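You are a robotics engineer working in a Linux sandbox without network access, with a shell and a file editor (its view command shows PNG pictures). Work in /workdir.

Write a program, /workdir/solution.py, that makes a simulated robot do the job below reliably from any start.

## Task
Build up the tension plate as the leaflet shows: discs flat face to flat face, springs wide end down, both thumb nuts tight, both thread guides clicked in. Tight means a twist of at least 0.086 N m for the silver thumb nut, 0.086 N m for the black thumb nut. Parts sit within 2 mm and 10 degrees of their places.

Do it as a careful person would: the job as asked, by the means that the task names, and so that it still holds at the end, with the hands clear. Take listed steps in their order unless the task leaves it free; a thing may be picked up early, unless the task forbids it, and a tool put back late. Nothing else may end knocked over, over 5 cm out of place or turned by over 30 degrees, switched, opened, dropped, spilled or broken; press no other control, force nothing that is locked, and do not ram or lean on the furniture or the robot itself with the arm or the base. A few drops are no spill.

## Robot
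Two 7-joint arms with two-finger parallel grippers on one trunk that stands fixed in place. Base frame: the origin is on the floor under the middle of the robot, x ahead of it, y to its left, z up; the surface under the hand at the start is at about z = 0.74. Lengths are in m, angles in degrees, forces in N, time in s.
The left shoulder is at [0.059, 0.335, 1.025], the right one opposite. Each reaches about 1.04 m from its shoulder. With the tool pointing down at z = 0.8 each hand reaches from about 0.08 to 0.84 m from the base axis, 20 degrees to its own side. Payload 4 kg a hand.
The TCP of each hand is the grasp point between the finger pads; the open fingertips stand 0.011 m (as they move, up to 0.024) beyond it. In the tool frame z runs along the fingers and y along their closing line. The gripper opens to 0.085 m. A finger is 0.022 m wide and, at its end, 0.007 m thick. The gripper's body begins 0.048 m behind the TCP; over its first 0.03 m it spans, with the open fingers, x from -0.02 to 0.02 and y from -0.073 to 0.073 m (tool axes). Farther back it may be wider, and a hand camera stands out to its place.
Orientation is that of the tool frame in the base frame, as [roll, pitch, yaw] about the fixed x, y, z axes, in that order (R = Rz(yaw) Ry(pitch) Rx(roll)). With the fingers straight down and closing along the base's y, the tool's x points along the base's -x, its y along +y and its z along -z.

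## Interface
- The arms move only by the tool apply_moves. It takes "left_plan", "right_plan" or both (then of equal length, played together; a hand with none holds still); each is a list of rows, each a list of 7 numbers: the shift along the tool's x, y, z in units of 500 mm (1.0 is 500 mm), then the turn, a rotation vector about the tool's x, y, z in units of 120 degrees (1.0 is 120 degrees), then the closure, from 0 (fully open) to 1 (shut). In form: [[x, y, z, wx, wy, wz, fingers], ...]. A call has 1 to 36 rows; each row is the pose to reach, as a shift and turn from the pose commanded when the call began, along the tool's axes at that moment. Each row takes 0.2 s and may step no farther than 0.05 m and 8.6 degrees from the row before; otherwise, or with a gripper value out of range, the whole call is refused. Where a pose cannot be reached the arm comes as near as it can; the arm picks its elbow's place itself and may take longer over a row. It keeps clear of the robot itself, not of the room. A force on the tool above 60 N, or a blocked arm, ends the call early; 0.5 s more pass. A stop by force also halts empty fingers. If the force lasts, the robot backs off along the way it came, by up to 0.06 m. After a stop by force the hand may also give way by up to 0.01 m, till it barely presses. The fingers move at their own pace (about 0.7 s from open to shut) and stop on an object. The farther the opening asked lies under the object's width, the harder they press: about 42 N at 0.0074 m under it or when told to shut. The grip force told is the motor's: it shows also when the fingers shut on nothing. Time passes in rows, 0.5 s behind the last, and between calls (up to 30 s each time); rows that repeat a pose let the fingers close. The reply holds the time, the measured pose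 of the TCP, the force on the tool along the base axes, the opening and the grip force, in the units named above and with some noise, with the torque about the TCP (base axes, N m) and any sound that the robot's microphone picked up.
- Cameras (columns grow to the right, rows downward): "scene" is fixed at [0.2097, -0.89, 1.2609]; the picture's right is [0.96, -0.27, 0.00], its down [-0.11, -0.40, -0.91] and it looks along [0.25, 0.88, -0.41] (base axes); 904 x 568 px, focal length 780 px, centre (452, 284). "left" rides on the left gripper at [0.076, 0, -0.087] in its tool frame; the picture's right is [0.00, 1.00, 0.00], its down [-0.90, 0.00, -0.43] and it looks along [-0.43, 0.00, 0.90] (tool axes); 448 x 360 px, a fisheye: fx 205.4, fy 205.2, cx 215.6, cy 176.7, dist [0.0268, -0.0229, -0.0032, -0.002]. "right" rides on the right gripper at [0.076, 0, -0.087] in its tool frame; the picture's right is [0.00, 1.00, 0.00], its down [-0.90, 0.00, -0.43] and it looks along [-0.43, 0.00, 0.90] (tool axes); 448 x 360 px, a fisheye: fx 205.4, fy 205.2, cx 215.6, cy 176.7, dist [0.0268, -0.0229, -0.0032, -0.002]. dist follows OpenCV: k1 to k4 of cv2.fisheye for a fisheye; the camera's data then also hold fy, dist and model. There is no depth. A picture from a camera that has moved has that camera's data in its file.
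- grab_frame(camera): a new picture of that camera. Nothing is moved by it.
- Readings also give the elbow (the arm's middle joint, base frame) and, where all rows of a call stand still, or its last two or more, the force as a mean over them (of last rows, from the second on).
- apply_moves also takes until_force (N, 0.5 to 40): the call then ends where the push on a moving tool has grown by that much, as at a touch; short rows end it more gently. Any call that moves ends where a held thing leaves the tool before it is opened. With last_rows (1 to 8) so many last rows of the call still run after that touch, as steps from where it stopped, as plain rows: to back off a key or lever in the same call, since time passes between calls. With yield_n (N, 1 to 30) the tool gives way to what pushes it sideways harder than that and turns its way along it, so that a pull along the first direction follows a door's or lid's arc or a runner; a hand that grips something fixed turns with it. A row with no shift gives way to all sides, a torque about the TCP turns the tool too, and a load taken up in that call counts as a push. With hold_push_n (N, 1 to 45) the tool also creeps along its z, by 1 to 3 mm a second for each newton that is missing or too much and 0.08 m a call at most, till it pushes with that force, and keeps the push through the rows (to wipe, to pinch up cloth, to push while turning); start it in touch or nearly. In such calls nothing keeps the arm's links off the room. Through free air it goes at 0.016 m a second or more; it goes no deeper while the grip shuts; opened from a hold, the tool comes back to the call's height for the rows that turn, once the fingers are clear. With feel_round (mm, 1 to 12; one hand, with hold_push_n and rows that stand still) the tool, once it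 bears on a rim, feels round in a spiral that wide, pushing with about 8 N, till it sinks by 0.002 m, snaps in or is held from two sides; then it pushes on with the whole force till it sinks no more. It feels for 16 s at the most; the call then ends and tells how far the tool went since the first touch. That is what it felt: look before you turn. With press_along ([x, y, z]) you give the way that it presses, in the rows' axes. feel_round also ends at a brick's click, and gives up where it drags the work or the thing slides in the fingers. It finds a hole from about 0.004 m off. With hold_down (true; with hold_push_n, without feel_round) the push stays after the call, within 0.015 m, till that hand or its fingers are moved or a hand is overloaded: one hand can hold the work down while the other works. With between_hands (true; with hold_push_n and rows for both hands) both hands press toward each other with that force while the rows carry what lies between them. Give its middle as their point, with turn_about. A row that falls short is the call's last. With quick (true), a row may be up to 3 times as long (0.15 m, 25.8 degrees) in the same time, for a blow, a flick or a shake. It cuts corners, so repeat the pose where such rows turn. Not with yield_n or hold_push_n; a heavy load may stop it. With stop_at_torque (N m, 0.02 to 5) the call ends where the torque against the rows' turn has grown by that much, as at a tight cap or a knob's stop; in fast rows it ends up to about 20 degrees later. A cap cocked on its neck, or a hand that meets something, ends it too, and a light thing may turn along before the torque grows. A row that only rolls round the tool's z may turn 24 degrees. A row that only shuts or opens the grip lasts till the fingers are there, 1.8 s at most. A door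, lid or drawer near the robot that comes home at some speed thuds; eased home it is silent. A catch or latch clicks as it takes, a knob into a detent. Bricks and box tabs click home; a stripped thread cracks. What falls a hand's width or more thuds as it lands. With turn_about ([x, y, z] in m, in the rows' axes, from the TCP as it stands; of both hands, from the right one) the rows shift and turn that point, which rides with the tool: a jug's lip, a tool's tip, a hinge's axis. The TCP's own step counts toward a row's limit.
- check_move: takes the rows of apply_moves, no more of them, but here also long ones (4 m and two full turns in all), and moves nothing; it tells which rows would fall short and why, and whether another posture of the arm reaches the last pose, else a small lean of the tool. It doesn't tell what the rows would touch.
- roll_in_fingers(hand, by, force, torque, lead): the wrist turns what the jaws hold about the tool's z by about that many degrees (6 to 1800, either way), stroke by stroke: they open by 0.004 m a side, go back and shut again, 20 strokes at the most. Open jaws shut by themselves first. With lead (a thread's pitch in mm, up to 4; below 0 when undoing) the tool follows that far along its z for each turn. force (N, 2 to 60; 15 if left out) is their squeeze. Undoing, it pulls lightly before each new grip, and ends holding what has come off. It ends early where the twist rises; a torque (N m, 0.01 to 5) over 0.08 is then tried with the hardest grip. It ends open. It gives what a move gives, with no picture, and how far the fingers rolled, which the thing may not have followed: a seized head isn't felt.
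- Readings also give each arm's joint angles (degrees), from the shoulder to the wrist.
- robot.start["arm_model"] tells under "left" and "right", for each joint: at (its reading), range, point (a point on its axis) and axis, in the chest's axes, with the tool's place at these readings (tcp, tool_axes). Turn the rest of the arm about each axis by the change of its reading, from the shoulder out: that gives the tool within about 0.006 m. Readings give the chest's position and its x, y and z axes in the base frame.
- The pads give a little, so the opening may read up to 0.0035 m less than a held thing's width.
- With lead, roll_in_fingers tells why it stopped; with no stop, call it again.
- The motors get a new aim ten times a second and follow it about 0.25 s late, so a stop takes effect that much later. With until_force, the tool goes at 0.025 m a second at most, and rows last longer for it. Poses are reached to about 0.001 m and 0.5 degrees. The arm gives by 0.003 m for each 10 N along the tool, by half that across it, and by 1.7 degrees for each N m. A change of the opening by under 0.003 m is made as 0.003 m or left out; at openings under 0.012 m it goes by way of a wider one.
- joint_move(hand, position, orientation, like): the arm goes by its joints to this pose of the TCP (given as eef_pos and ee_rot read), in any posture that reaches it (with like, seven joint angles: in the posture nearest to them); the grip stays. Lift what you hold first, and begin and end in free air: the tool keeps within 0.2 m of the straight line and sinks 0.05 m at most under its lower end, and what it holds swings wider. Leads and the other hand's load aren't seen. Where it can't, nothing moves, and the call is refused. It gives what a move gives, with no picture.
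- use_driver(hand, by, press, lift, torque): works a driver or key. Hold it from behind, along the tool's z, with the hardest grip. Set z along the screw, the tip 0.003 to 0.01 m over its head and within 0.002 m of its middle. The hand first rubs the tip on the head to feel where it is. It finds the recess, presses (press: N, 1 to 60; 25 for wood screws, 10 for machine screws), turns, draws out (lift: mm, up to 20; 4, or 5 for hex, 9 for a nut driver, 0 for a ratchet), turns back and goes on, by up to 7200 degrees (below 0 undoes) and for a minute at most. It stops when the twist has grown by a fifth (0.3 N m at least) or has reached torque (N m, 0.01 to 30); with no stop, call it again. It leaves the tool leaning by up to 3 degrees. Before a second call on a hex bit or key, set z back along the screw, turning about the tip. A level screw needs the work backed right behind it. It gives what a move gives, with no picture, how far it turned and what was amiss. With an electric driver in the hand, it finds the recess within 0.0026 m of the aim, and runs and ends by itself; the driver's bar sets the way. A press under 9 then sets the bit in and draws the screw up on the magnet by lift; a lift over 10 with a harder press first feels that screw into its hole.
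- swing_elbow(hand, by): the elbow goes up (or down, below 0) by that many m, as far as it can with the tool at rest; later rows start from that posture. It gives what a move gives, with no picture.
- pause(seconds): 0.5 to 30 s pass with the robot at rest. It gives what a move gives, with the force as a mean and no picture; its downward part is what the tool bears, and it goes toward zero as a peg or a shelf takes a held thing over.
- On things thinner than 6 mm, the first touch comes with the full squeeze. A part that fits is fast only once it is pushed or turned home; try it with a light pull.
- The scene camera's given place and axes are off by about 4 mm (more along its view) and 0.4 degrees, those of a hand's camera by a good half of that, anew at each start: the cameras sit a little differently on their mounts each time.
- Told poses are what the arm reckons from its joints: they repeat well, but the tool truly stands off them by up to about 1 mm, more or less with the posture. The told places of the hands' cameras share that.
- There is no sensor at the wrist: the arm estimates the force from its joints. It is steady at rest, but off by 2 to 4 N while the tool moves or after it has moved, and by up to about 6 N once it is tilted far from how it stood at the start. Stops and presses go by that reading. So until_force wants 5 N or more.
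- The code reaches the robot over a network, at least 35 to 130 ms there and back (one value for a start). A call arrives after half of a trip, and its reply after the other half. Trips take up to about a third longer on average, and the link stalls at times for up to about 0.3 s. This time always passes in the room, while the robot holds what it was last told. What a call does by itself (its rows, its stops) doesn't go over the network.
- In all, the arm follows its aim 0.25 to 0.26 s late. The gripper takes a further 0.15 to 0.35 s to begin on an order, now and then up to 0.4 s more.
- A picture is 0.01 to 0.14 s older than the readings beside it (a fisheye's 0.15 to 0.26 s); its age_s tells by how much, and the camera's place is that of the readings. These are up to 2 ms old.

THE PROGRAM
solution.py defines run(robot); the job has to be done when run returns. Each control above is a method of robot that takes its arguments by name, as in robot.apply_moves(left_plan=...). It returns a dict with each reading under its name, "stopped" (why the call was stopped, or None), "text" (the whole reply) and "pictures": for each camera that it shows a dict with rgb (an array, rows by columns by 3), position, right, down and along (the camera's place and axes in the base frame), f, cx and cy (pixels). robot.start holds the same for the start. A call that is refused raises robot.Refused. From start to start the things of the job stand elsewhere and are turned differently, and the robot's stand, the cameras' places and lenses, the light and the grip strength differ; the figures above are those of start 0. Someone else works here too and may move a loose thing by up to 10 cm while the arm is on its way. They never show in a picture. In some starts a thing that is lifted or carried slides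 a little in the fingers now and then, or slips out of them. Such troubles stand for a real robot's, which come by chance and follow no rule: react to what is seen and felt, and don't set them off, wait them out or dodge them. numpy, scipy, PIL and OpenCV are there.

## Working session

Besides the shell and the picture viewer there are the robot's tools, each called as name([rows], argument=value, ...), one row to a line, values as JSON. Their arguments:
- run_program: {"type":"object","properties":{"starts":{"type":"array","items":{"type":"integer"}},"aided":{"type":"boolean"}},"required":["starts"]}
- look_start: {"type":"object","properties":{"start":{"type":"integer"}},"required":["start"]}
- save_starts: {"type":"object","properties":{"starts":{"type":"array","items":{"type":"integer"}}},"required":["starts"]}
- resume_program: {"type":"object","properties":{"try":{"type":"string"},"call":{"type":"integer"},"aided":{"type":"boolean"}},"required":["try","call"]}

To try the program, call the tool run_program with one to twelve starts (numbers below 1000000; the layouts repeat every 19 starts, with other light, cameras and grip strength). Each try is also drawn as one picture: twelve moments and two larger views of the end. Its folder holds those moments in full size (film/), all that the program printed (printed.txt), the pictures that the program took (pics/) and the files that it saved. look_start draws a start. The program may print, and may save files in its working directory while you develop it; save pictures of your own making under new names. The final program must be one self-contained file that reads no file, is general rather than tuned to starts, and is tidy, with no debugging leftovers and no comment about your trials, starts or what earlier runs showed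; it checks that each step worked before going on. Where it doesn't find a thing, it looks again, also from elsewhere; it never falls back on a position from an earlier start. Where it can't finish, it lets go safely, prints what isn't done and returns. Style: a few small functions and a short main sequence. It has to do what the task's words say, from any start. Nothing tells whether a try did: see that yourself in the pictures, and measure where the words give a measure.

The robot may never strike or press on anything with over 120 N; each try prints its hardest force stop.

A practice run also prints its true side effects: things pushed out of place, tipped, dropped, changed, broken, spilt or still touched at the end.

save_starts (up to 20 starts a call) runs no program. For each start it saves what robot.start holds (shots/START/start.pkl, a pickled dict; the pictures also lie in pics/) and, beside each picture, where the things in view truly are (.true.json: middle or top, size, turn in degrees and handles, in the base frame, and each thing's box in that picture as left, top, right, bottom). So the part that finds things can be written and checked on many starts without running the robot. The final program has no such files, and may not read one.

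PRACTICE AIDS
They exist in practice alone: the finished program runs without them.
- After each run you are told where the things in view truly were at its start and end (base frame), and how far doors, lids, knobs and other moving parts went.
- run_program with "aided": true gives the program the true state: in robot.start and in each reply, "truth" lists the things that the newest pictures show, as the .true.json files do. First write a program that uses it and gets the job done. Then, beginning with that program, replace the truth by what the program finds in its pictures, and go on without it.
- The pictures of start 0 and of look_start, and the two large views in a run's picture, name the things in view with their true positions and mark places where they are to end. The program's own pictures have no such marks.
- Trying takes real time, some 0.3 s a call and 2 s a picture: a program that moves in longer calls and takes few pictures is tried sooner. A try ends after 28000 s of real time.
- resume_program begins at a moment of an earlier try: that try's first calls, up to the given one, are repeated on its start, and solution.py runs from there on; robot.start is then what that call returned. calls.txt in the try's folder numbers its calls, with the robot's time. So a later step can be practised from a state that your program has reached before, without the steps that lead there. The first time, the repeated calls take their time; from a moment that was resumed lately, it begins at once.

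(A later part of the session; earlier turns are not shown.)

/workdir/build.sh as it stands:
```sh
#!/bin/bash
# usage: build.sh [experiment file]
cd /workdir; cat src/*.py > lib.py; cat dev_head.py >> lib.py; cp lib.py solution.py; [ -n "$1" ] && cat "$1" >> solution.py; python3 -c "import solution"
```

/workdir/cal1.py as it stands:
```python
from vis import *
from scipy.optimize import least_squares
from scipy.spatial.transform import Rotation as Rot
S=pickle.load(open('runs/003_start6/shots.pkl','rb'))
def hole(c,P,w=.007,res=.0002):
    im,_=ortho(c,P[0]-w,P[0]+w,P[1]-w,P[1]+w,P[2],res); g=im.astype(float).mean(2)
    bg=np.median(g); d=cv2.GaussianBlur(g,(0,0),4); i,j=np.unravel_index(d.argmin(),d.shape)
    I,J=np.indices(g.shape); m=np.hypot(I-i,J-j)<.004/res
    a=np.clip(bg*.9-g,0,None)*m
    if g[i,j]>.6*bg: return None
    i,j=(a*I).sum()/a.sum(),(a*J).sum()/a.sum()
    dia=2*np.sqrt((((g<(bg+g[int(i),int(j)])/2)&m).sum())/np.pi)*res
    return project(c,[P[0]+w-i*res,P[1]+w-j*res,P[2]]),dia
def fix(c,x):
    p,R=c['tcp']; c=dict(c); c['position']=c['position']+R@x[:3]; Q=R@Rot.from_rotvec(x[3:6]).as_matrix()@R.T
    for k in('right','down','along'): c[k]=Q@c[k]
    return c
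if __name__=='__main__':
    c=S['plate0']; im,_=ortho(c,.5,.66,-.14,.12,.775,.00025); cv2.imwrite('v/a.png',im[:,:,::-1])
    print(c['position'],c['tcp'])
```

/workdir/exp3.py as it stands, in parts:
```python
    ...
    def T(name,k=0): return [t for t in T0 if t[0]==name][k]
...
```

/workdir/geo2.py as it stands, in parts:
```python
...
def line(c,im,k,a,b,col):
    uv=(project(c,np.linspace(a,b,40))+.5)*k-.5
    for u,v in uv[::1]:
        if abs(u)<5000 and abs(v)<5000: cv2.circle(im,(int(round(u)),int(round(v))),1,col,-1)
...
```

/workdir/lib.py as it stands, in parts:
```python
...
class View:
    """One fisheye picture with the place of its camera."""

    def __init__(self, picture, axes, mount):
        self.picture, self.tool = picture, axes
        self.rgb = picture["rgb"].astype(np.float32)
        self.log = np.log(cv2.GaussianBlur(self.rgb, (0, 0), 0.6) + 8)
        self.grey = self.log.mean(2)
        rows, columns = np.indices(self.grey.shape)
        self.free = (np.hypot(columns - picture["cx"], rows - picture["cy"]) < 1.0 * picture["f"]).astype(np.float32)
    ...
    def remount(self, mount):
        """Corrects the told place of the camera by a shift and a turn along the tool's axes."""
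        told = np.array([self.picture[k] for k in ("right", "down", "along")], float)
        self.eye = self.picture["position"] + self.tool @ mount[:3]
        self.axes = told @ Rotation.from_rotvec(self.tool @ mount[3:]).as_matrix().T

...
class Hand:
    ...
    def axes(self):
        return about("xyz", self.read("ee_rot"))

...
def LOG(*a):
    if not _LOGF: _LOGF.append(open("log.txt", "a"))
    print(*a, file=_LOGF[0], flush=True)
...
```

View /workdir/v/a.png

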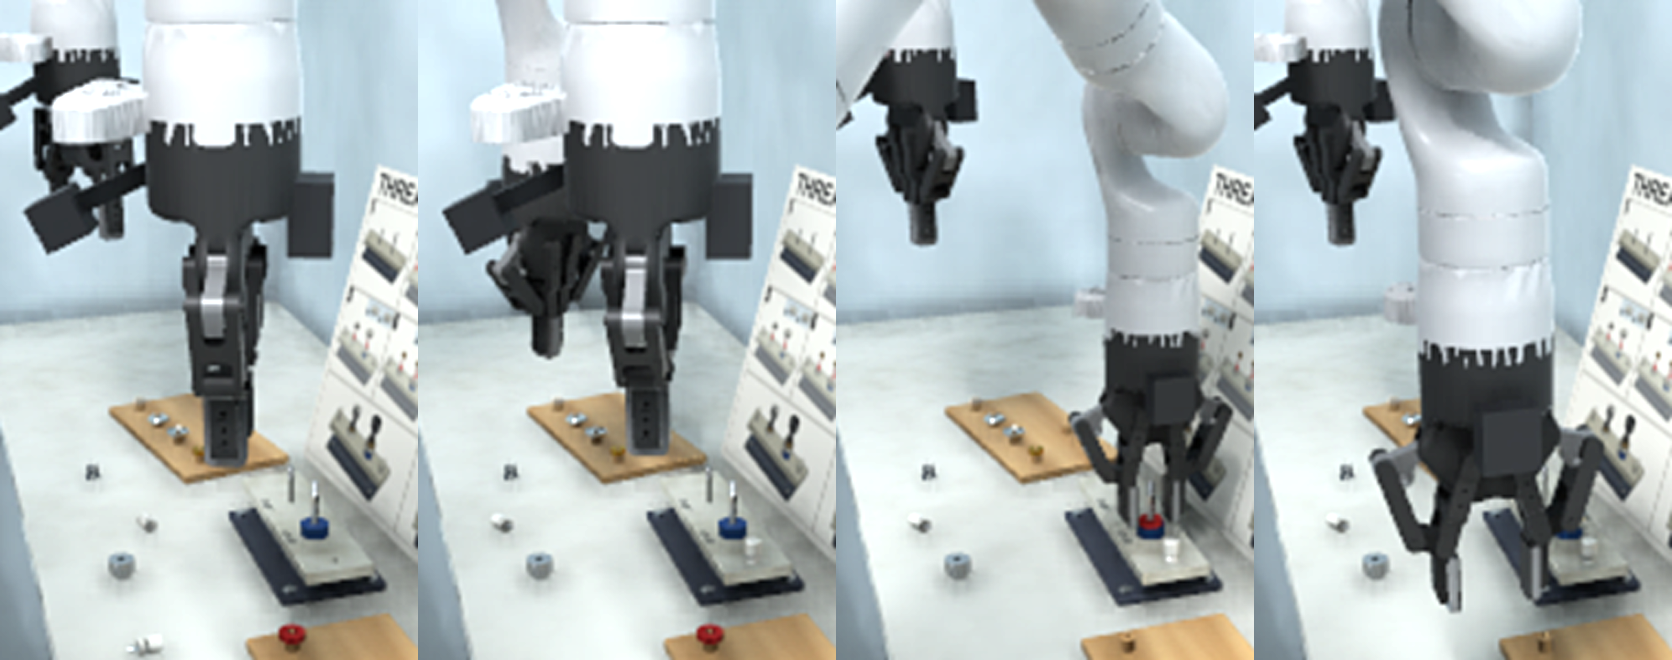

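```bash
cd /workdir
mkdir -p old && cp -r src old/src1 && cp tools.py old/ && rm src/* && cat > src/10_base.py <<'E'
"""Builds up the thread tension plate in the leaflet's order, finding everything with the hand cameras.

Lengths are in mm and angles in degrees. Places are in the plate's frame: its origin is on the table under the
plate's middle, with x away from the robot, y to the left and z up.
"""
from dataclasses import dataclass, field, replace
from functools import cached_property
from itertools import product

import cv2
import numpy as np
from scipy import ndimage, optimize
from scipy.spatial.transform import Rotation

UP = np.array([0.0, 0.0, 1.0])
FULL_OPEN = 85.3
SIDES = {"right": -1, "left": 1}


class Trouble(Exception):
    """A step that did not work."""


def about(axis, degrees):
    return Rotation.from_euler(axis, degrees, degrees=True).as_matrix()


def unit(v):
    return v / (np.linalg.norm(v, axis=-1, keepdims=True) + 1e-12)


def dot(a, b):
    return np.einsum("...i,...i->...", a, b)


def grid(*ranges):
    return np.stack(np.meshgrid(*ranges, indexing="ij"), -1).reshape(-1, len(ranges)).astype(float)


def blur(image, sigma):
    return cv2.GaussianBlur(image, (0, 0), sigma)


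@dataclass
class Frame:
    """An origin and three axes, as the columns of a matrix."""
    origin: np.ndarray
    axes: np.ndarray

    @classmethod
    def flat(cls, x, y, yaw, z=0.0):
        return cls(np.array([x, y, z], float), about("z", yaw))

    def outer(self, points):
        return self.origin + np.asarray(points) @ self.axes.T

    def inner(self, points):
        return (np.asarray(points) - self.origin) @ self.axes


@dataclass
class Box:
    """A block between two corners of a frame."""
    low: tuple
    high: tuple
    frame: Frame = field(default_factory=lambda: Frame.flat(0, 0, 0))

    def gap(self, points):
        """How far the points are outside; below zero inside."""
        p = self.frame.inner(points)
        over = np.maximum(self.low - p, p - self.high)
        return np.linalg.norm(np.maximum(over, 0), axis=-1) + np.minimum(over.max(-1), 0)

    def hides(self, points, eye):
        p = self.frame.inner(points)
        ray = self.frame.inner(eye) - p + 1e-9
        a, b = (np.add(self.low, 1) - p) / ray, (np.subtract(self.high, 1) - p) / ray
        return np.minimum(a, b).max(-1).clip(0) < np.maximum(a, b).min(-1).clip(None, 1)


E
cat > src/20_view.py <<'E'
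# ---------------------------------------------------------------- pictures

OPEN_GRIPPER = np.array([[10, 360], [20, 295], [52, 238], [92, 234], [126, 196], [156, 196], [158, 238], [142, 276],
                         [152, 283], [278, 283], [288, 276], [272, 238], [272, 196], [304, 196], [338, 234],
                         [376, 238], [412, 295], [422, 360]])


def lookup(image, pixels):
    """The image's values at the pixels, interpolated; zero outside."""
    flat = pixels.reshape(-1, 2).astype(np.float32)
    padded = np.pad(flat, ((0, -len(flat) % 1024), (0, 0))).reshape(-1, 1024, 2)
    values = cv2.remap(image, padded, None, cv2.INTER_LINEAR).reshape(-1, *image.shape[2:])
    return values[:len(flat)].reshape(pixels.shape[:-1] + image.shape[2:])


def edge_field(image, noise=None):
    """Each edge as a vector at twice its normal's angle, about as long for a faint edge as for a strong one."""
    gx, gy = cv2.Sobel(image, cv2.CV_32F, 1, 0), cv2.Sobel(image, cv2.CV_32F, 0, 1)
    xx, yy, xy = dot(gx, gx), dot(gy, gy), dot(gx, gy)
    strength = np.sqrt(xx + yy) + 1e-6
    noise = noise or np.median(strength[strength > 1e-3])
    return np.dstack([xx - yy, 2 * xy]) / (strength * (np.sqrt(blur(xx + yy, 3)) + 2 * noise))[..., None]


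class View:
    """One fisheye picture with the place of its camera."""

    def __init__(self, picture, tool, mount, frame):
        self.picture, self.tool = picture, tool
        self.rgb = picture["rgb"].astype(np.float32)
        rows, columns = np.indices(self.rgb.shape[:2])
        self.free = (np.hypot(columns - picture["cx"], rows - picture["cy"]) < picture["f"]).astype(np.float32)
        cv2.fillPoly(self.free, [OPEN_GRIPPER], 0)
        self.remount(mount, frame)

    def remount(self, mount, frame):
        """Corrects the camera's told place by a shift and a turn along the tool's axes."""
        told = np.array([self.picture[k] for k in ("right", "down", "along")], float).T
        self.eye = frame.inner(np.multiply(self.picture["position"], 1000) + self.tool @ mount[:3])
        self.axes = frame.axes.T @ Rotation.from_rotvec(self.tool @ mount[3:], degrees=True).as_matrix() @ told

    @cached_property
    def tone(self):
        """Log colour as lightness, redness and blueness, each against the table's."""
        log = np.log(blur(self.rgb, 0.6) + 8)
        seen = log[self.free > 0]
        low, high = np.percentile(seen.mean(1), [55, 90])
        log -= np.median(seen[(seen.mean(1) >= low) & (seen.mean(1) <= high)], 0)
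        return np.dstack([log.mean(2), log[..., 0] - log[..., 1], log[..., 2] - log[..., 1]])

    @cached_property
    def edges(self):
        return edge_field(blur(cv2.resize(self.rgb, None, fx=2, fy=2, interpolation=cv2.INTER_CUBIC), 1.0))

    def project(self, points):
        p, q = self.picture, (points - self.eye) @ self.axes
        radius = np.hypot(q[..., 0], q[..., 1]) + 1e-12
        angle = np.arctan2(radius, q[..., 2])
        bent = np.where(angle < 1.3, angle * np.polyval([*p["dist"][::-1], 1], angle ** 2), 9) / radius
        return q[..., :2] * bent[..., None] * [p["f"], p["fy"]] + [p["cx"], p["cy"]]

    def sample(self, image, points):
        return lookup(image, self.project(points))

    def shows(self, points):
        return self.sample(self.free, points) > 0.99


E
cat > src/40_bench.py <<'E'
# ---------------------------------------------------------------- the plate, the boards and the leaflet

PLATE_TOP = 34.0
HOLES = {"right": np.array([0, -82, PLATE_TOP]), "left": np.array([0, 82, PLATE_TOP])}
PEGS = grid([-30], [84, 28, -28, -84], [22])


def contrast(views, images, frames, inside, outside):
    """For each frame (x, y, yaw): how much higher the images are at a pattern's inside points than outside."""
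    angles = np.radians(frames[:, 2:])
    total, weight = np.zeros(len(frames)), 0.5
    for view, image in zip(views, images):
        means, shares = [], []
        for x, y, z in (inside.T, outside.T):
            points = np.stack([frames[:, :1] + x * np.cos(angles) - y * np.sin(angles),
                               frames[:, 1:2] + x * np.sin(angles) + y * np.cos(angles), z + 0 * angles], -1)
            value, shown = np.moveaxis(view.sample(np.dstack([image * view.free, view.free]), points), -1, 0)
            means.append(value.sum(1) / (shown.sum(1) + 1e-6))
            shares.append(shown.mean(1))
        total += (means[0] - means[1]) * np.minimum(*shares)
    return total / len(views)


def fit_pattern(name, views, images, ranges, inside, outside):
    """The frame within the ranges of x, y and yaw where a pattern shows best, sought on ever finer grids."""
    frames, step = grid(*ranges), np.array([r[1] - r[0] for r in ranges], float)
    for _ in range(6):
        scores = np.concatenate([contrast(views, images, frames[i:i + 4000], inside, outside)
                                 for i in range(0, len(frames), 4000)])
        best, step = frames[scores.argmax()], step / 2
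        frames = best + grid(*[range(-2, 3)] * 3) * step
    LOG(name, best, scores.max())
    if scores.max() < 0.1:
        raise Trouble(f"the {name} was not found")
    return Frame.flat(*best)


def darkness(view):
    return np.clip(-2 * view.tone[..., 0] - 0.6, 0, 1)


def find_plate(views):
    """The plate, by the dark ledge of its base between the light table and the light top."""
    along = np.linspace(-81, 81, 12)
    around = np.vstack([grid([-51], along, [0]), grid([-24], along, [34]), grid([-42, -38, -34, -30], [-91, 91], [0])])
    return fit_pattern("plate", views, [darkness(v) for v in views],
                       (range(-140, 200, 4), range(-240, 240, 8), range(-10, 11, 5)), grid([-42, -37, -32], along, [8]), around)


def find_board(views, side):
    """A peg board, by the outline of its warm wood."""
    def outline(x, y):
        return np.vstack([grid([-x, x], np.linspace(-100, 100, 9), [10]), grid(np.linspace(-48, 48, 5), [-y, y], [10])])
    wood = [np.clip(5 * (v.tone[..., 1] - v.tone[..., 2]) - 0.6, 0, 1) for v in views]
    return fit_pattern("peg board", views, wood, (range(-200, 130, 10), side * np.arange(60, 480, 12), range(-48, 49, 8)),
                       np.vstack([outline(56, 108), outline(50, 102)]), np.vstack([outline(60, 112), outline(66, 118)]))


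def find_leaflet(views):
    """The foot of the leaning leaflet, by the two dark bars of its view from above."""
    def on_sheet(ups, alongs):
        return grid([0], alongs, ups) @ about("y", 20).T
    bars = np.linspace(-163, -41, 8)
    paper = np.vstack([on_sheet([10, 34, 64, 89], bars), on_sheet([18, 21, 24, 74, 78, 81] * 2, [-174, -30])])
    return fit_pattern("leaflet", views, [darkness(v) for v in views],
                       (range(50, 130, 4), range(-130, 130, 8), range(-12, 13, 3)), on_sheet([18, 24, 74, 81], bars), paper)


E
cat > tools.py <<'E'
from lib import *
import lib,pickle,glob,sys,time
def load(n):
    f=sorted(glob.glob(f'runs/00[567]_start{n}/data.pkl'))[-1]; d=pickle.load(open(f,'rb'))
    for h in SIDES:
        o,yaw=d[h]['plate']; F=d[h]['plate']=Frame(o*1000,about('z',yaw)); m=d[h]['mount']=np.r_[d[h]['mount'][:3]*1000,np.degrees(d[h]['mount'][3:])]
        for k in('cal','survey'): d[h][k]=[View(p,t,m,F) for p,t,_ in d[h][k]]
    o=d['left']['plate'].origin; T=d['T']=Frame(np.array([round((o[0]+20)/50)*50-20,round(o[1]/50)*50,740.]),np.eye(3))
    seen=[]
    for t in d['truth']:
        t['c']=T.inner(np.array(t['centre'])*1000)
        if not any(u['name']==t['name'] and np.linalg.norm(u['c']-t['c'])<5 for u in seen): seen.append(t)
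    d['truth']=seen; d['views']=d['right']['survey']+d['left']['survey']; d['cal']=d['right']['cal']+d['left']['cal']
    return d
def ortho(v,c,w,h,z,res):
    P=grid(np.arange(c[0]+h,c[0]-h,-res),np.arange(c[1]+w,c[1]-w,-res),[z]).reshape(len(np.arange(c[0]+h,c[0]-h,-res)),-1,3)
    return v.sample(v.rgb,P),P
def mosaic(V,c=(-40,0),w=560,h=200,z=5,res=1.25):
    best=None
    for v in V:
        im,P=ortho(v,c,w,h,z,res); d=P-v.eye; s=-d[...,2]/(d**2).sum(-1)*v.shows(P)
        if best is None: best=s;out=im
        else: k=s>best; out[k]=im[k]; best=np.maximum(best,s)
    return out
def save(f,im): cv2.imwrite(f,np.clip(im,0,255).astype(np.uint8)[:,:,::-1])
def tile(ims,n):
    H=max(i.shape[0] for i in ims);W=max(i.shape[1] for i in ims)
    ims=[np.pad(i,((0,H-i.shape[0]),(0,W-i.shape[1]),(0,0))) for i in ims]; ims+= [ims[0]*0]*(-len(ims)%n)
    return np.vstack([np.hstack(ims[i:i+n]) for i in range(0,len(ims),n)])
def label(im,t):
    im=np.ascontiguousarray(np.clip(im,0,255).astype(np.uint8)); cv2.putText(im,str(t),(4,16),0,.5,(255,0,0),1); return im
def crop(v,P,r=30,k=5):
    u=v.project(np.array(P,float)); M=np.array([[1/k,0,u[0]-r],[0,1/k,u[1]-r]])
    return cv2.warpAffine(v.rgb,M,(int(2*r*k),int(2*r*k)),flags=cv2.INTER_CUBIC|cv2.WARP_INVERSE_MAP),lambda Q:((v.project(np.asarray(Q))-u+r)*k)
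def zoom(v,box=(165,170,265,270),k=3):
    x0,y0,x1,y1=box; return cv2.resize(v.rgb[y0:y1,x0:x1],None,fx=k,fy=k,interpolation=cv2.INTER_CUBIC)
E
./build.sh; cat > t2.py <<'E'
from tools import *
lib.LOG=lambda *a: print(*a[2:],end=' ')
for n in range(19):
    d=load(n); t0=time.time(); out=[]; B=[]
    for h,s in SIDES.items():
        b=find_board(d[h]['survey'],s); t=min((t for t in d['truth'] if t['name']=='peg board'),key=lambda t:-s*t['c'][1]); B.append(b)
        out.append(np.r_[b.origin[:2]-t['c'][:2],(np.degrees(np.arctan2(b.axes[1,0],b.axes[0,0]))-t['yaw']-90+90)%180-90].round(1))
    b=find_leaflet([d[h]['cal'][k] for h in SIDES for k in (1,2,3,5)]); t=[t for t in d['truth'] if t['name']=='leaflet'][0]
    out.append(np.r_[b.outer([60.5,0,0])[:2]-t['c'][:2],np.degrees(np.arctan2(b.axes[1,0],b.axes[0,0]))-t['yaw']-90].round(1))
    print('|',n,*out,round(time.time()-t0,1))
E
python3 t2.py
```

```text
0.4025979176163673 0.44488059971481564 0.3683277368545532 | 0 [-0.4  1.5 -0.2] [ 0.7 -0.5  0. ] [-3.8  1.2  0.2] 5.3
0.4497294545173645 0.4388355668634176 0.30774391279555857 | 1 [-0.8  0.8 -0.2] [ 0.  -0.2 -0.5] [-3.3  0.1  0.6] 4.4
0.4537960261106491 0.4703145168721676 0.3605173636460677 | 2 [-0.7  1.   0.2] [ 1.1 -0.9  0. ] [-2.   1.2 -0.3] 4.4
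0.45339941382408144 0.4342336840927601 0.3392055411823094 | 3 [0.3 1.4 0. ] [-0.1  0.4  0. ] [-2.8  0.2  0. ] 4.4
0.44246751442551613 0.42439831867814065 0.32120140630286187 | 4 [-0.6  1.4 -0.2] [-0.9 -1.   0.5] [-1.1 -0.2  0.4] 3.7
0.4469067394733429 0.424466946721077 0.4203074984252453 | 5 [0.2 0.6 0. ] [-0.4  0.6 -0.5] [-4.6  3.   1. ] 4.1
0.4420106090605259 0.4291841000318527 0.5046642832458019 | 6 [ 0.1  0.4 -0.2] [ 0.5 -0.2  0. ] [-2.7  0.3  0.1] 4.2
0.4287730246782303 0.44768729731440543 0.3453294225037098 | 7 [1.3 0.5 0.2] [1.6 0.4 0.2] [-3.8  1.4  0.7] 4.1
0.43160755187273026 0.4557820186018944 0.3406916055828333 | 8 [0.7 1.2 0.5] [ 0.2 -1.   0. ] [-3.4  1.2 -0.1] 4.1
0.45113747864961623 0.4231181837618351 0.3342025391757488 | 9 [-0.5  1.8  0. ] [-2.9 -0.1  0. ] [-3.1  1.   0.5] 4.0
0.4459004610776901 0.45477774888277056 0.42067658714950085 | 10 [0.  1.4 0. ] [ 0.2 -0.4  0.5] [-4.   1.2  0.5] 4.0
0.45361889749765394 0.4396624661982059 0.3553106989711523 | 11 [ 0.9  1.  -0.2] [-0.3  0.5  0.2] [-2.9  0.9 -0.1] 3.9
0.4511091910302639 0.45677367970347404 0.3730378272011876 | 12 [0.2 0.2 0. ] [ 0.5 -0.6  0.2] [-3.2 -0.1  0.2] 4.0
0.44783590734004974 0.4465367831289768 0.461160508915782 | 13 [0.3 1.8 0. ] [ 0.6 -1.   0. ] [-4.  -0.2  0.5] 4.0
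0.4068437933921814 0.43637142330408096 0.44074581377208233 | 14 [0.4 0.6 0.2] [-0.8  0.6  0.5] [-4.6  2.5  0.8] 4.1
0.47379632741212846 0.4578193113207817 0.5370843913406134 | 15 [-0.1  1.2 -0.8] [-0.1 -1.5  0.5] [-3.2  0.5  0.1] 4.0
0.4427511848509312 0.4427786976099014 0.33666225522756577 | 16 [ 0.3  0.2 -0.2] [ 0.5 -1.5 -0.2] [-3.   0.8 -0.2] 4.0
0.3955486759543419 0.43617054671049116 0.37072347896173596 | 17 [0.7 0.6 0. ] [-1.1 -0.8  0. ] [-1.4  2.6 -0.4] 3.6
0.44554584212601184 0.44573196619749067 0.3743737409822643 | 18 [-1.6  0.4 -0.2] [0.9 0.1 0.2] [-3.6  1.2  0.5] 3.7
```

```bash
cd /workdir && python3 -c "
from tools import *
s=pickle.load(open('runs/003_start6/shots.pkl','rb'))
print(type(s['nut']), s['nut'].keys() if isinstance(s['nut'],dict) else [type(x) for x in s['nut']])
d=load(6)
for t in d['truth']: print(t['name'],t['centre'],t['yaw'])
"; cat geo2.py | head -20
```

```text
<class 'dict'> dict_keys(['position', 'right', 'down', 'along', 'f', 'cx', 'cy', 'fy', 'dist', 'model', 'age_s', 'rgb', 'tcp'])
white felt washer [0.493, 0.313, 0.762] 103.0
small tension disc [0.506, 0.258, 0.759] 103.0
small tension disc [0.519, 0.204, 0.762] 103.0
small spring seat [0.532, 0.149, 0.762] 103.0
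blue spacer barrel [0.627, -0.344, 0.745] -112.0
red felt washer [0.499, -0.204, 0.762] 90.0
large tension disc [0.499, -0.26, 0.759] 90.0
large tension disc [0.499, -0.316, 0.762] 90.0
large spring seat [0.499, -0.372, 0.762] 90.0
large beehive spring [0.582, -0.138, 0.749] -155.0
silver thumb nut [0.413, 0.097, 0.748] -166.0
thread guide [0.491, 0.067, 0.747] -35.0
black thumb nut [0.417, -0.288, 0.748] -23.0
thread guide [0.4, -0.016, 0.747] -24.0
peg board [0.529, -0.288, 0.752] -90.0
peg board [0.542, 0.238, 0.752] -77.0
small beehive spring [0.579, 0.316, 0.757] 138.0
leaflet [0.711, 0.036, 0.887] -92.0
from cal1 import *
x=np.load('cal6.npy'); C={n:fix(S[n],x) for n in S}
def box(c,im,k,x0,x1,y0,y1,z0,z1,col):
    for z in (z0,z1):
        P=np.array([[x0,y0,z],[x1,y0,z],[x1,y1,z],[x0,y1,z],[x0,y0,z]])
        for a,b in zip(P[:-1],P[1:]): line(c,im,k,a,b,col)
    for a in P[:-1]: line(c,im,k,a,[a[0],a[1],z0],col)
def line(c,im,k,a,b,col):
    uv=(project(c,np.linspace(a,b,40))+.5)*k-.5
    for u,v in uv[::1]:
        if abs(u)<5000 and abs(v)<5000: cv2.circle(im,(int(round(u)),int(round(v))),1,col,-1)
ims=[]
X,Y,Z=.5798,.0002,.7405
for n in ('plate0','plate5','guide2','spring'):
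    c=C[n]; k=3; im=cv2.resize(c['rgb'][:,:,::-1],None,fx=k,fy=k,interpolation=cv2.INTER_CUBIC)
    box(c,im,k,X-.028,X+.028,Y-.097,Y+.097,Z+.026,Z+.034,(0,0,255))
    box(c,im,k,X-.045,X+.045,Y-.085,Y+.085,Z,Z+.008,(0,255,0))
    box(c,im,k,X-.015,X+.015,Y-.06,Y+.06,Z+.008,Z+.026,(0,255,255))
    line(c,im,k,[X+.073,-.17,Z],[X+.073,.25,Z],(255,0,255))
    line(c,im,k,[X+.073,-.17,Z],[X+.073+.1,-.17,Z+.295],(255,0,255))
```

```bash
cd /workdir && python3 -c "
from tools import *
s=pickle.load(open('runs/003_start6/shots.pkl','rb'))
ims=[]
for k,P in (('nut',[413,97,748.5]),('bnut',[417,-288,748.5]),('spring',[582,-138,749]),('discs',[499,-260,759]),('discs',[499,-316,762]),('guide',[400,-16,746.5]),('guide2',[491,67,746.5]),('x',[579,316,757])):
    v=View(s[k],np.eye(3),np.zeros(6),Frame.flat(0,0,0)); P=np.array(P,float); D=np.linalg.norm(P-v.eye); z=unit(P-v.eye); r=unit(np.cross(z,UP)); dn=np.cross(z,r)
    g=np.arange(-22,22,.125); im=cv2.remap(v.rgb,v.project(P+g[None,:,None]*r+g[:,None,None]*dn).astype(np.float32),None,cv2.INTER_CUBIC)
    im=label(im*1.3,f'{k} d={D:.0f} el={np.degrees(np.arcsin(-z[2])):.0f}')
    for t in range(16,352,40): cv2.line(im,(t,340),(t,351),(255,0,0),1); cv2.line(im,(0,t),(10,t),(255,0,0),1)
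    ims.append(im)
save('v/a.png',tile(ims,4))
"
```

```text
(no output)
```

View /workdir/v/a.png

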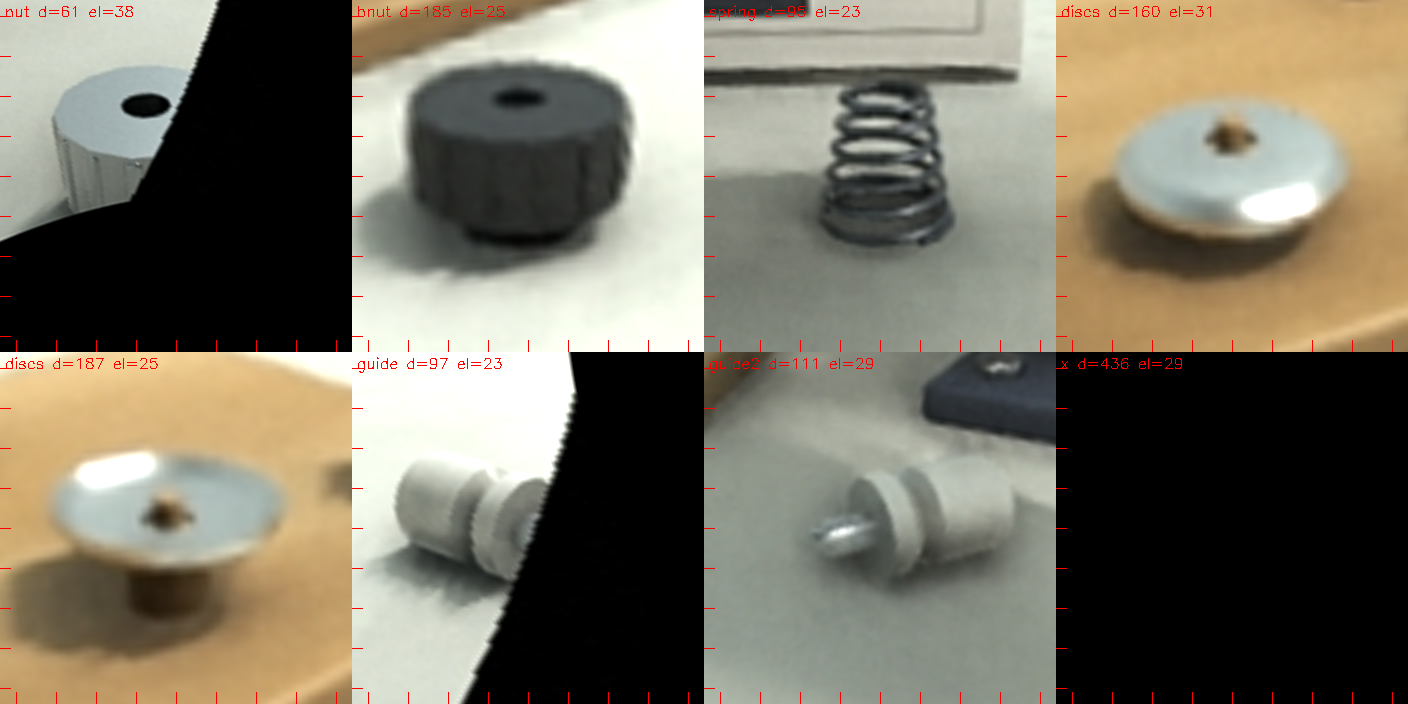

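```bash
cd /workdir && cat >> src/40_bench.py <<'E'
class Bench:
    """All that stands on the table except the parts."""

    def __init__(self, boards, leaflet):
        self.boards, self.leaflet = boards, leaflet
        self.top = Box((-28, -97, 26), (28, 97, PLATE_TOP))
        self.floors = [Box((-45, -85, -9), (45, 85, 8)), Box((-18, -60, 0), (18, 60, PLATE_TOP))]
        self.floors += [Box((-58, -110, -9), (58, 110, 10), board) for board in boards]
        self.sheet = Box((0, -210, 0), (25, 210, 315), Frame(leaflet.origin, leaflet.axes @ about("y", 20)))
        self.stand = Box((0, -210, -9), (150, 210, 4), leaflet)
        self.pegs = np.vstack([board.outer(PEGS) for board in boards])
        places = grid(np.arange(-400, 400), np.arange(-700, 700), [-5])
        self.relief = np.zeros((800, 1400), np.float32)
        for box in self.floors:
            self.relief[(box.gap(places * [1, 1, 0] + UP * (box.high[2] - 3)) < -2).reshape(800, 1400)] = box.high[2]
        for x, y, _ in self.pegs:
            cv2.circle(self.relief, (round(y) + 700, round(x) + 400), 5, 20, -1)

    def height(self, points):
        """The height of what bears a thing at these points, leaving out the plate's overhanging top."""
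        return self.relief[(points[..., 0] + 400.5).astype(int).clip(0, 799), (points[..., 1] + 700.5).astype(int).clip(0, 1399)]

    def hides(self, points, eye):
        return np.any([box.hides(points, eye) for box in (self.top, self.sheet, *self.floors)], 0)


E
cat > src/50_parts.py <<'E'
# ---------------------------------------------------------------- the parts and how they look

@dataclass(eq=False)
class Kind:
    """A round part: the corners (radius, height) of its section, and its tone against the table with a tolerance."""
    name: str
    section: list
    tone: tuple
    spread: tuple

    def __post_init__(self):
        corners = np.array(self.section, float)
        self.width, self.height = 2 * corners[:, 0].max(), corners[:, 1].max()
        self.corners = corners - [0, self.height / 2]
        self.rims = np.vstack([ring(r, h, 2.5) for r, h in self.corners if r])
        self.two_ended = set(map(tuple, self.corners)) != set(map(tuple, self.corners * [1, -1]))

    def visible(self, points, toward):
        body = cv2.fillPoly(np.zeros((400, 200), np.uint8), [np.int32(self.corners * 10 + [0, 200])], 1)
        ray = points[:, None] + np.arange(0.5, 30, 0.5)[:, None] * toward
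        pixels = np.stack([np.hypot(ray[..., 0], ray[..., 1]) * 10, ray[..., 2] * 10 + 200], -1)
        return ~lookup(cv2.erode(body, np.ones((3, 3))), pixels).any(1)

    def outline(self, angle):
        """Seen at an angle to the axis: points on its edges, their directions, and how much of each edge shows."""
        toward = about("y", angle) @ UP
        points, ways = [self.rims], [unit(np.cross(UP, self.rims))]
        for start, end in zip(self.corners, np.roll(self.corners, -1, 0)):
            (dr, dh), count = end - start, int(abs(end - start)[1] / 2.5)
            cosine = dr * toward[2] / (dh * toward[0] + 1e-9)
            for sine in np.sqrt(max(1 - cosine ** 2, 0)) * np.array([-1, 1]) if count and start[0] + end[0] else ():
                spokes = np.array([[cosine, sine, 0], UP])
                points.append((start + (np.arange(count)[:, None] + 0.5) / count * (end - start)) @ spokes)
                ways.append(np.tile(unit((end - start) @ spokes) * (sine != 0), (count, 1)))
        points, ways = np.vstack(points), np.vstack(ways)
        return points, ways, self.visible(points, toward) * np.linalg.norm(np.cross(ways, toward), axis=1)

    def skin(self, angle):
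        """Points spread over the face that it shows at an angle to the axis."""
        toward, across = about("y", angle) @ UP, about("y", angle)[:, :2].T
        rays = grid(*[np.linspace(-0.5, 0.5, 13) * max(self.width, self.height)] * 2) @ across
        body = cv2.fillPoly(np.zeros((400, 200), np.uint8), [np.int32(self.corners * 10 + [0, 200])], 1)
        ray = rays[:, None] + np.arange(20, -20, -0.3)[:, None] * toward
        inside = lookup(body, np.stack([np.hypot(ray[..., 0], ray[..., 1]) * 10, ray[..., 2] * 10 + 200], -1)) > 0
        hits = ray[np.arange(len(ray)), inside.argmax(1)][inside.any(1)]
        return 0.85 * hits[np.linspace(0, len(hits) - 1, 16).astype(int)]

    @cached_property
    def looks(self):
        """The outline's strongest points and the skin, for every fifth degree."""
        table = []
        for angle in range(0, 181, 5):
            points, ways, weights = self.outline(angle + 0.01)
            table.append((points, ways, weights, self.skin(angle)))
        keep = max((weights > 0).sum() for _, _, weights, _ in table)
        table = [(*(a[np.argsort(-w)[:keep]] for a in (p, d, w)), skin) for p, d, w, skin in table]
        return [np.array(column, np.float32) for column in zip(*table)]


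def ring(radius, height, spacing):
    angles = np.linspace(0, 2 * np.pi, max(6, round(2 * np.pi * radius / spacing)), endpoint=False)
    return np.column_stack([radius * np.cos(angles), radius * np.sin(angles), np.full(len(angles), height)])


def washer(bore, radius, height):
    return [(bore, 0), (radius, 0), (radius, height), (bore, height)]


def dish(bore, flat, radius):
    return [(bore, 0), (flat, 0), (radius, 3.6), (flat - 0.5, 1.4), (bore, 1.4)]


def nut(bore, boss, radius):
    return [(bore, 0), (boss, 0), (boss, 3), (radius, 3), (radius, 17), (bore, 17)]


SPACER = Kind("blue spacer barrel", washer(3.4, 12, 10), (-0.8, -0.7, 0.5), (0.5, 0.4, 0.3))
GUIDE = Kind("thread guide", [(0, 0), (2, 0), (2, 8), (6.5, 8), (6.5, 10.8), (4, 12.5), (6.5, 14.2), (6.5, 26), (0, 26)],
             (0, 0, 0), (0.4, 0.1, 0.1))
RED_FELT = Kind("red felt washer", washer(3.4, 10, 5), (-1, 1, 0), (0.5, 0.4, 0.3))
WHITE_FELT = Kind("white felt washer", washer(2.9, 7.5, 5), (0, 0, 0), (0.4, 0.15, 0.15))
LARGE_DISC = Kind("large tension disc", dish(3.4, 10.5, 15), (0, 0, 0), (0.5, 0.15, 0.15))
SMALL_DISC = Kind("small tension disc", dish(2.9, 8, 11.3), (0, 0, 0), (0.5, 0.15, 0.15))
LARGE_SEAT = Kind("large spring seat", washer(3.4, 10, 5), (-0.6, 0.2, -0.8), (0.5, 0.2, 0.4))
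SMALL_SEAT = Kind("small spring seat", washer(2.9, 7.5, 5), (-0.6, 0.2, -0.8), (0.5, 0.2, 0.4))
LARGE_SPRING = Kind("large beehive spring", [(3.5, 0), (9.2, 0), (5.7, 18), (3.5, 18)], (-0.8, 0, 0), (0.5, 0.15, 0.15))
SMALL_SPRING = Kind("small beehive spring", [(2.9, 0), (7.3, 0), (4.8, 14), (2.9, 14)], (-0.8, 0, 0), (0.5, 0.15, 0.15))
BLACK_NUT = Kind("black thumb nut", nut(3, 8.5, 14), (-1.3, 0, 0), (0.5, 0.15, 0.15))
SILVER_NUT = Kind("silver thumb nut", nut(2.5, 6.5, 10.5), (-0.3, 0, 0), (0.4, 0.1, 0.1))
KINDS = (SPACER, GUIDE, RED_FELT, WHITE_FELT, LARGE_DISC, SMALL_DISC, LARGE_SEAT, SMALL_SEAT, LARGE_SPRING, SMALL_SPRING,
         BLACK_NUT, SILVER_NUT)


@dataclass(eq=False)
class Part:
    """A part as it was seen: its middle, the way from its foot to its head, and how well the pictures bore it out."""
    kind: Kind
    centre: np.ndarray
    axis: np.ndarray
    score: float = 0.0


def basis(axes, toward=(0.8, 0.6, 0.01)):
    """For each axis, the rows x, y, z of a frame with z along it and x as near as may be to a direction."""
    side = unit(np.cross(axes, toward))
    return np.stack([np.cross(side, axes), side, axes], -2)


def match(kind, views, centres, axes, hides):
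    """How well the pictures show a kind in poses: for each of the axes, a row of centres that lie close together."""
    middle, edge, tone, total, seen = centres.mean(1), 0, 0, 20, 1e-6
    for view in views:
        toward = unit(view.eye - middle)
        points, ways, weights, skin = (a[np.round(np.degrees(np.arccos(dot(toward, axes).clip(-1, 1))) / 5).astype(int)]
                                       for a in kind.looks)
        frames = basis(axes, toward)
        points, skin = middle[:, None] + points @ frames, middle[:, None] + skin @ frames
        weights = weights * view.shows(points) * ~hides(points, view.eye)
        pixels = view.project(points)
        u, v = np.moveaxis(unit(view.project(points + 0.1 * ways @ frames) - pixels), -1, 0)
        normals = (np.stack([v * v - u * u, -2 * u * v], -1) * weights[..., None]).astype(np.float32)
        shifts = (view.project(centres) - view.project(middle)[:, None]).astype(np.float32)[:, :, None]
        edge += np.einsum("nskc,nkc->ns", lookup(view.edges, np.float32(2 * pixels + 0.5)[:, None] + 2 * shifts), normals)
        total += weights.sum(1, keepdims=True)
        shown = (view.shows(skin) & ~hides(skin, view.eye)).astype(np.float32)
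        tone += np.einsum("nskc,nk->nsc", lookup(view.tone, np.float32(view.project(skin))[:, None] + shifts), shown)
        seen += shown.sum(1)[:, None, None]
    DEBUG[:] = edge / total, tone / seen
    return edge / total - 0.05 * (((tone / seen - kind.tone) / kind.spread) ** 2).sum(-1)


def resting(kind, bench, places, axes):
    """For each axis, the centres of a kind that is set down at the places."""
    rims = (kind.rims[::2] @ basis(axes))[:, None].astype(np.float32)
    lift = (bench.height(rims + places[:, None].astype(np.float32)) - rims[..., 2]).max(-1)
    on_plate = (np.abs(places[:, :2]) < bench.top.high[:2]).all(1)
    return places * [1, 1, 0] + np.where(on_plate, PLATE_TOP - rims[..., 2].min(-1), lift)[..., None] * UP


def directions(tilts, step):
    return np.array([about("z", yaw) @ about("y", tilt) @ UP for tilt in tilts
                     for yaw in np.linspace(0, 360, max(1, round(360 / step * np.sin(np.radians(tilt)))), endpoint=False)])


def fit_part(kind, views, bench, near, reach, axes, turns, rounds=4):
    """The best pose of a kind that rests near a place; from the best of the axes it may turn about the given ones."""
    steps = np.arange(-(reach // 1.5), reach // 1.5 + 1) * 1.5
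    shifts = grid(steps, steps, [0])
    places = near + shifts[np.linalg.norm(shifts, axis=1) <= reach]
    for level in range(rounds + 1):
        centres = resting(kind, bench, places, axes)
        scores = match(kind, views, centres, axes, bench.hides)
        n, s = np.unravel_index(scores.argmax(), scores.shape)
        best = Part(kind, centres[n, s], axes[n], scores[n, s])
        best.edge, best.tone = DEBUG[0][n, s], DEBUG[1][n, s]
        places = best.centre + grid(range(-2, 3), range(-2, 3), [0]) * 0.8 / 2 ** level
        spin = np.array([UP, unit(np.cross(UP, best.axis))])[:turns]
        axes = (Rotation.from_rotvec(grid(*[range(-1, 2)] * turns) @ spin * 8 / 1.6 ** level, degrees=True).apply(best.axis)
                if turns else best.axis[None])
    return best


DEBUG = [0, 0]
E
./build.sh; cat >> tools.py <<'E'
KIND={k.name:k for k in KINDS}
def scene(n):
    d=load(n); f=f'cache/bench{n}.pkl'; lib.LOG=lambda *a:None
    try: b=pickle.load(open(f,'rb'))
    except Exception:
        b=[find_board(d[h]['survey'],s) for h,s in SIDES.items()],find_leaflet([d[h]['cal'][k] for h in SIDES for k in (1,2,3,5)]); pickle.dump(b,open(f,'wb'))
    d['bench']=Bench(*b); d['parts']=[t for t in d['truth'] if t['name'] in KIND]; return d
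def nearest(V,p,bench,k=4):
    p=np.array(p,float); return sorted((v for v in V if v.shows(p) and not bench.hides(p,v.eye)),key=lambda v:np.linalg.norm(v.eye-p))[:k]
def draw(v,part,r=24,k=3,txt=''):
    im,P=crop(v,part.centre,r,k); im=label(im,txt); t=unit(v.eye-part.centre); i=int(round(np.degrees(np.arccos(np.clip(t@part.axis,-1,1)))/5))
    p,_,w,_=(a[i] for a in part.kind.looks)
    for u in P(part.centre+p[w>0]@basis(part.axis,t)): cv2.circle(im,(int(round(u[0])),int(round(u[1]))),0,(255,0,255),-1)
    return im
E
mkdir -p cache; cat > t3.py <<'E'
from tools import *
res=[]
for n in map(int,sys.argv[1:]):
    d=scene(n); ims=[]; t0=time.time()
    for t in d['parts']:
        k=KIND[t['name']]; V=nearest(d['views'],t['c'],d['bench'])
        if k is GUIDE: p=fit_part(k,V,d['bench'],t['c'],6,directions([90],15),1)
        elif t['tilt'] in (0,180): p=fit_part(k,V,d['bench'],t['c'],6,np.array([UP,-UP]) if 'disc' in k.name else UP[None],0)
        else: p=fit_part(k,V,d['bench'],t['c'],6,directions(range(15,100,15),20),2)
        tilt=np.degrees(np.arccos(p.axis[2])); yaw=np.degrees(np.arctan2(p.axis[1],p.axis[0]))
        res.append((n,k.name,p.centre-t['c'],tilt-t['tilt'],(yaw-t['yaw']+180)%360-180,p.edge,p.tone))
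        ims.append(draw(V[0],p,txt=f'{p.edge:.2f}'))
    save(f'v/fit{n}.png',tile(ims,8)); print(n,time.time()-t0)
pickle.dump(res,open(f'cache/res{sys.argv[1]}.pkl','wb'))
E
(python3 t3.py 0 1 2 3 4 5 6 7 8 9 & python3 t3.py 10 11 12 13 14 15 16 17 18; wait) | tail -3; cat > t3s.py <<'E'
from tools import *
R=sum([pickle.load(open(f'cache/res{n}.pkl','rb')) for n in (0,10)],[])
for k in KINDS:
    r=[x for x in R if x[1]==k.name]; E=np.array([x[2] for x in r]); T=np.array([x[6] for x in r]); e=np.array([x[5] for x in r])
    print(f'{k.name:22s} err',np.median(E,0).round(1),E.std(0).round(1),'edge',np.percentile(e,[0,10,50,100]).round(2),'tone',T.mean(0).round(2),T.min(0).round(2),T.max(0).round(2))
for x in R:
    if np.abs(x[2]).max()>2 or abs(x[3])>5 or (x[1]=='thread guide' and abs(x[4])>6): print(x[0],x[1],x[2].round(1),round(x[3]),round(x[4]),round(float(x[5]),2))
E
python3 t3s.py
```

```text
7 0.8545117378234863
8 0.6944839954376221
9 0.7912299633026123
blue spacer barrel     err [ 0.  -0.2  0. ] [0.5 0.3 0. ] edge [0.66 0.85 0.96 1.06] tone [-0.84 -0.41  0.51] [-1.08 -0.43  0.44] [-0.54 -0.35  0.53]
thread guide           err [-0.1 -0.2 -0.5] [0.5 0.5 0.3] edge [0.25 0.32 0.42 0.53] tone [-0.12  0.    0.  ] [-0.46 -0.02 -0.01] [-0.02  0.03  0.01]
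red felt washer        err [ 0.1 -0.1  0.5] [0.4 0.3 0. ] edge [0.61 0.68 0.74 0.82] tone [-1.01  1.06 -0.05] [-1.11  1.02 -0.08] [-0.93  1.09 -0.03]
white felt washer      err [0.  0.2 0.5] [1.2 0.4 0. ] edge [0.81 0.82 0.89 1.01] tone [-0.03  0.05 -0.05] [-0.07  0.05 -0.05] [ 0.01  0.05 -0.04]
large tension disc     err [ 0.  -0.   0.2] [0.5 0.4 0.4] edge [0.53 0.56 0.62 0.82] tone [-0.17 -0.02  0.02] [-0.32 -0.04 -0.  ] [-0.   -0.    0.04]
small tension disc     err [0.  0.  0.2] [0.8 0.5 0.4] edge [0.5  0.54 0.58 0.68] tone [-0.22 -0.01  0.  ] [-0.52 -0.04 -0.01] [-0.06  0.    0.02]
large spring seat      err [-0.5 -0.4  0.5] [0.6 0.5 0. ] edge [0.44 0.63 0.75 0.82] tone [-0.71  0.2  -0.77] [-0.83  0.14 -0.84] [-0.52  0.25 -0.66]
small spring seat      err [ 0.2 -0.2  0.5] [0.4 0.3 0. ] edge [0.45 0.5  0.56 0.67] tone [-0.76  0.21 -0.75] [-0.91  0.17 -0.8 ] [-0.54  0.22 -0.6 ]
large beehive spring   err [-0.1 -0.1  0. ] [0.6 0.5 0. ] edge [0.39 0.62 0.71 0.81] tone [-0.88 -0.03  0.04] [-1.3  -0.05 -0.  ] [-0.74 -0.02  0.07]
small beehive spring   err [0.1 0.1 0. ] [0.7 0.5 0. ] edge [0.49 0.62 0.66 0.73] tone [-0.9  -0.02  0.04] [-1.01 -0.04 -0.02] [-0.77  0.08  0.06]
black thumb nut        err [-0.1  0.   0.5] [0.5 0.3 0.6] edge [0.42 0.61 0.85 0.99] tone [-1.22 -0.02  0.04] [-1.42 -0.04  0.01] [-1.02  0.    0.06]
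silver thumb nut       err [0.1 0.  0.5] [0.6 0.4 0.2] edge [0.41 0.49 0.62 0.86] tone [-0.34 -0.04  0.05] [-0.49 -0.07  0.03] [-0.18 -0.02  0.07]
4 thread guide [ 0.4 -0.6  0.5] 0 88 0.53
9 white felt washer [-3.8  0.3  0.5] 0 -89 0.83
9 small tension disc [-2.2  0.4 -0.2] 0 -89 0.56
10 thread guide [-0.1 -0.2  0.5] 0 -85 0.48
11 thread guide [-0.5  0.4  0.4] 0 -88 0.4
17 silver thumb nut [-2.  -1.   1.4] -12 -91 0.41
18 black thumb nut [ 0.7 -0.2  2.9] 10 104 0.42
```

```bash
cd /workdir && cat > t4.py <<'E'
from tools import *
ims=[]
for n,name in ((4,'guide'),(10,'guide'),(11,'guide'),(0,'guide'),(3,'guide'),(9,'guide'),(17,'silver'),(18,'black'),(5,'black'),(10,'black'),(15,'large bee'),(9,'white')):
    d=scene(n)
    ts=[t for t in d['parts'] if name in t['name']]
    t=max(ts,key=lambda t:t['c'][2]) if n!=11 else min(ts,key=lambda t:abs(t['c'][1]))
    k=KIND[t['name']]; V=nearest(d['views']+d['cal'],t['c'],d['bench'],6)
    if k is GUIDE: p=fit_part(k,V,d['bench'],t['c'],6,directions([90],15),1)
    elif t['tilt'] in (0,180): p=fit_part(k,V,d['bench'],t['c'],6,UP[None],0)
    else: p=fit_part(k,V,d['bench'],t['c'],6,directions(range(15,170,15),20),2)
    print(n,k.name,t['c'],t['yaw'],t['tilt'],t['size'],p.centre.round(1),p.axis.round(2),p.edge)
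    ims+=[draw(v,p,r=22,k=4,txt=f'{n} {p.edge:.2f}') for v in V[:4]]
save('v/a.png',tile(ims,8))
E
python3 t4.py
```

```text
4 thread guide [ 35. 344.  16.] -178.0 90 [0.013, 0.013, 0.026] [ 35.4 343.4  16.5] [-0. -1.  0.] 0.51748955
10 thread guide [-39. 141.  16.] 92.0 90 [0.013, 0.013, 0.026] [-39.5 141.1  16.5] [1.   0.09 0.  ] 0.55345786
11 thread guide [82. -1.  6.] -51.0 90 [0.013, 0.013, 0.026] [81.8 -0.8  6.2] [-0.78 -0.63  0.  ] 0.5002095
0 thread guide [ 37. -44.  15.] -104.0 90 [0.013, 0.013, 0.026] [ 37.  -43.7  14.5] [-0.26 -0.97  0.  ] 0.44150376
3 thread guide [-34.  75.  15.] -91.0 90 [0.013, 0.013, 0.026] [-34.1  74.2  14.5] [-0. -1.  0.] 0.4268741
9 thread guide [-38. -36.  15.] -82.0 90 [0.013, 0.013, 0.026] [-37.8 -36.5  14.5] [ 0.16 -0.99  0.  ] 0.52995026
17 silver thumb nut [-58.  72.  10.] 88.0 90 [0.021, 0.021, 0.017] [-59.6  71.5  10.5] [-0.51 -0.2   0.84] 0.37898606
18 black thumb nut [53. 40. 12.] -100.0 52 [0.028, 0.028, 0.017] [52.5 39.8 14.3] [0.78 0.03 0.63] 0.42365327
5 black thumb nut [ -20. -238.   12.] -95.0 47 [0.028, 0.028, 0.017] [ -20.3 -237.4   14.3] [ 0.7  -0.32  0.64] 0.5022889
10 black thumb nut [  13. -169.   11.] -38.0 17 [0.028, 0.028, 0.017] [  13.2 -168.5   10.8] [ 0.34 -0.01  0.94] 0.6649615
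15 large beehive spring [ 36. -62.  17.] 1.0 0 [0.019, 0.019, 0.018] [ 36.1 -61.1  17. ] [0. 0. 1.] 0.36275113
9 white felt washer [-37. 357.  22.] 89.0 0 [0.015, 0.015, 0.005] [-40.5 357.3  22.5] [0. 0. 1.] 0.78161556
```

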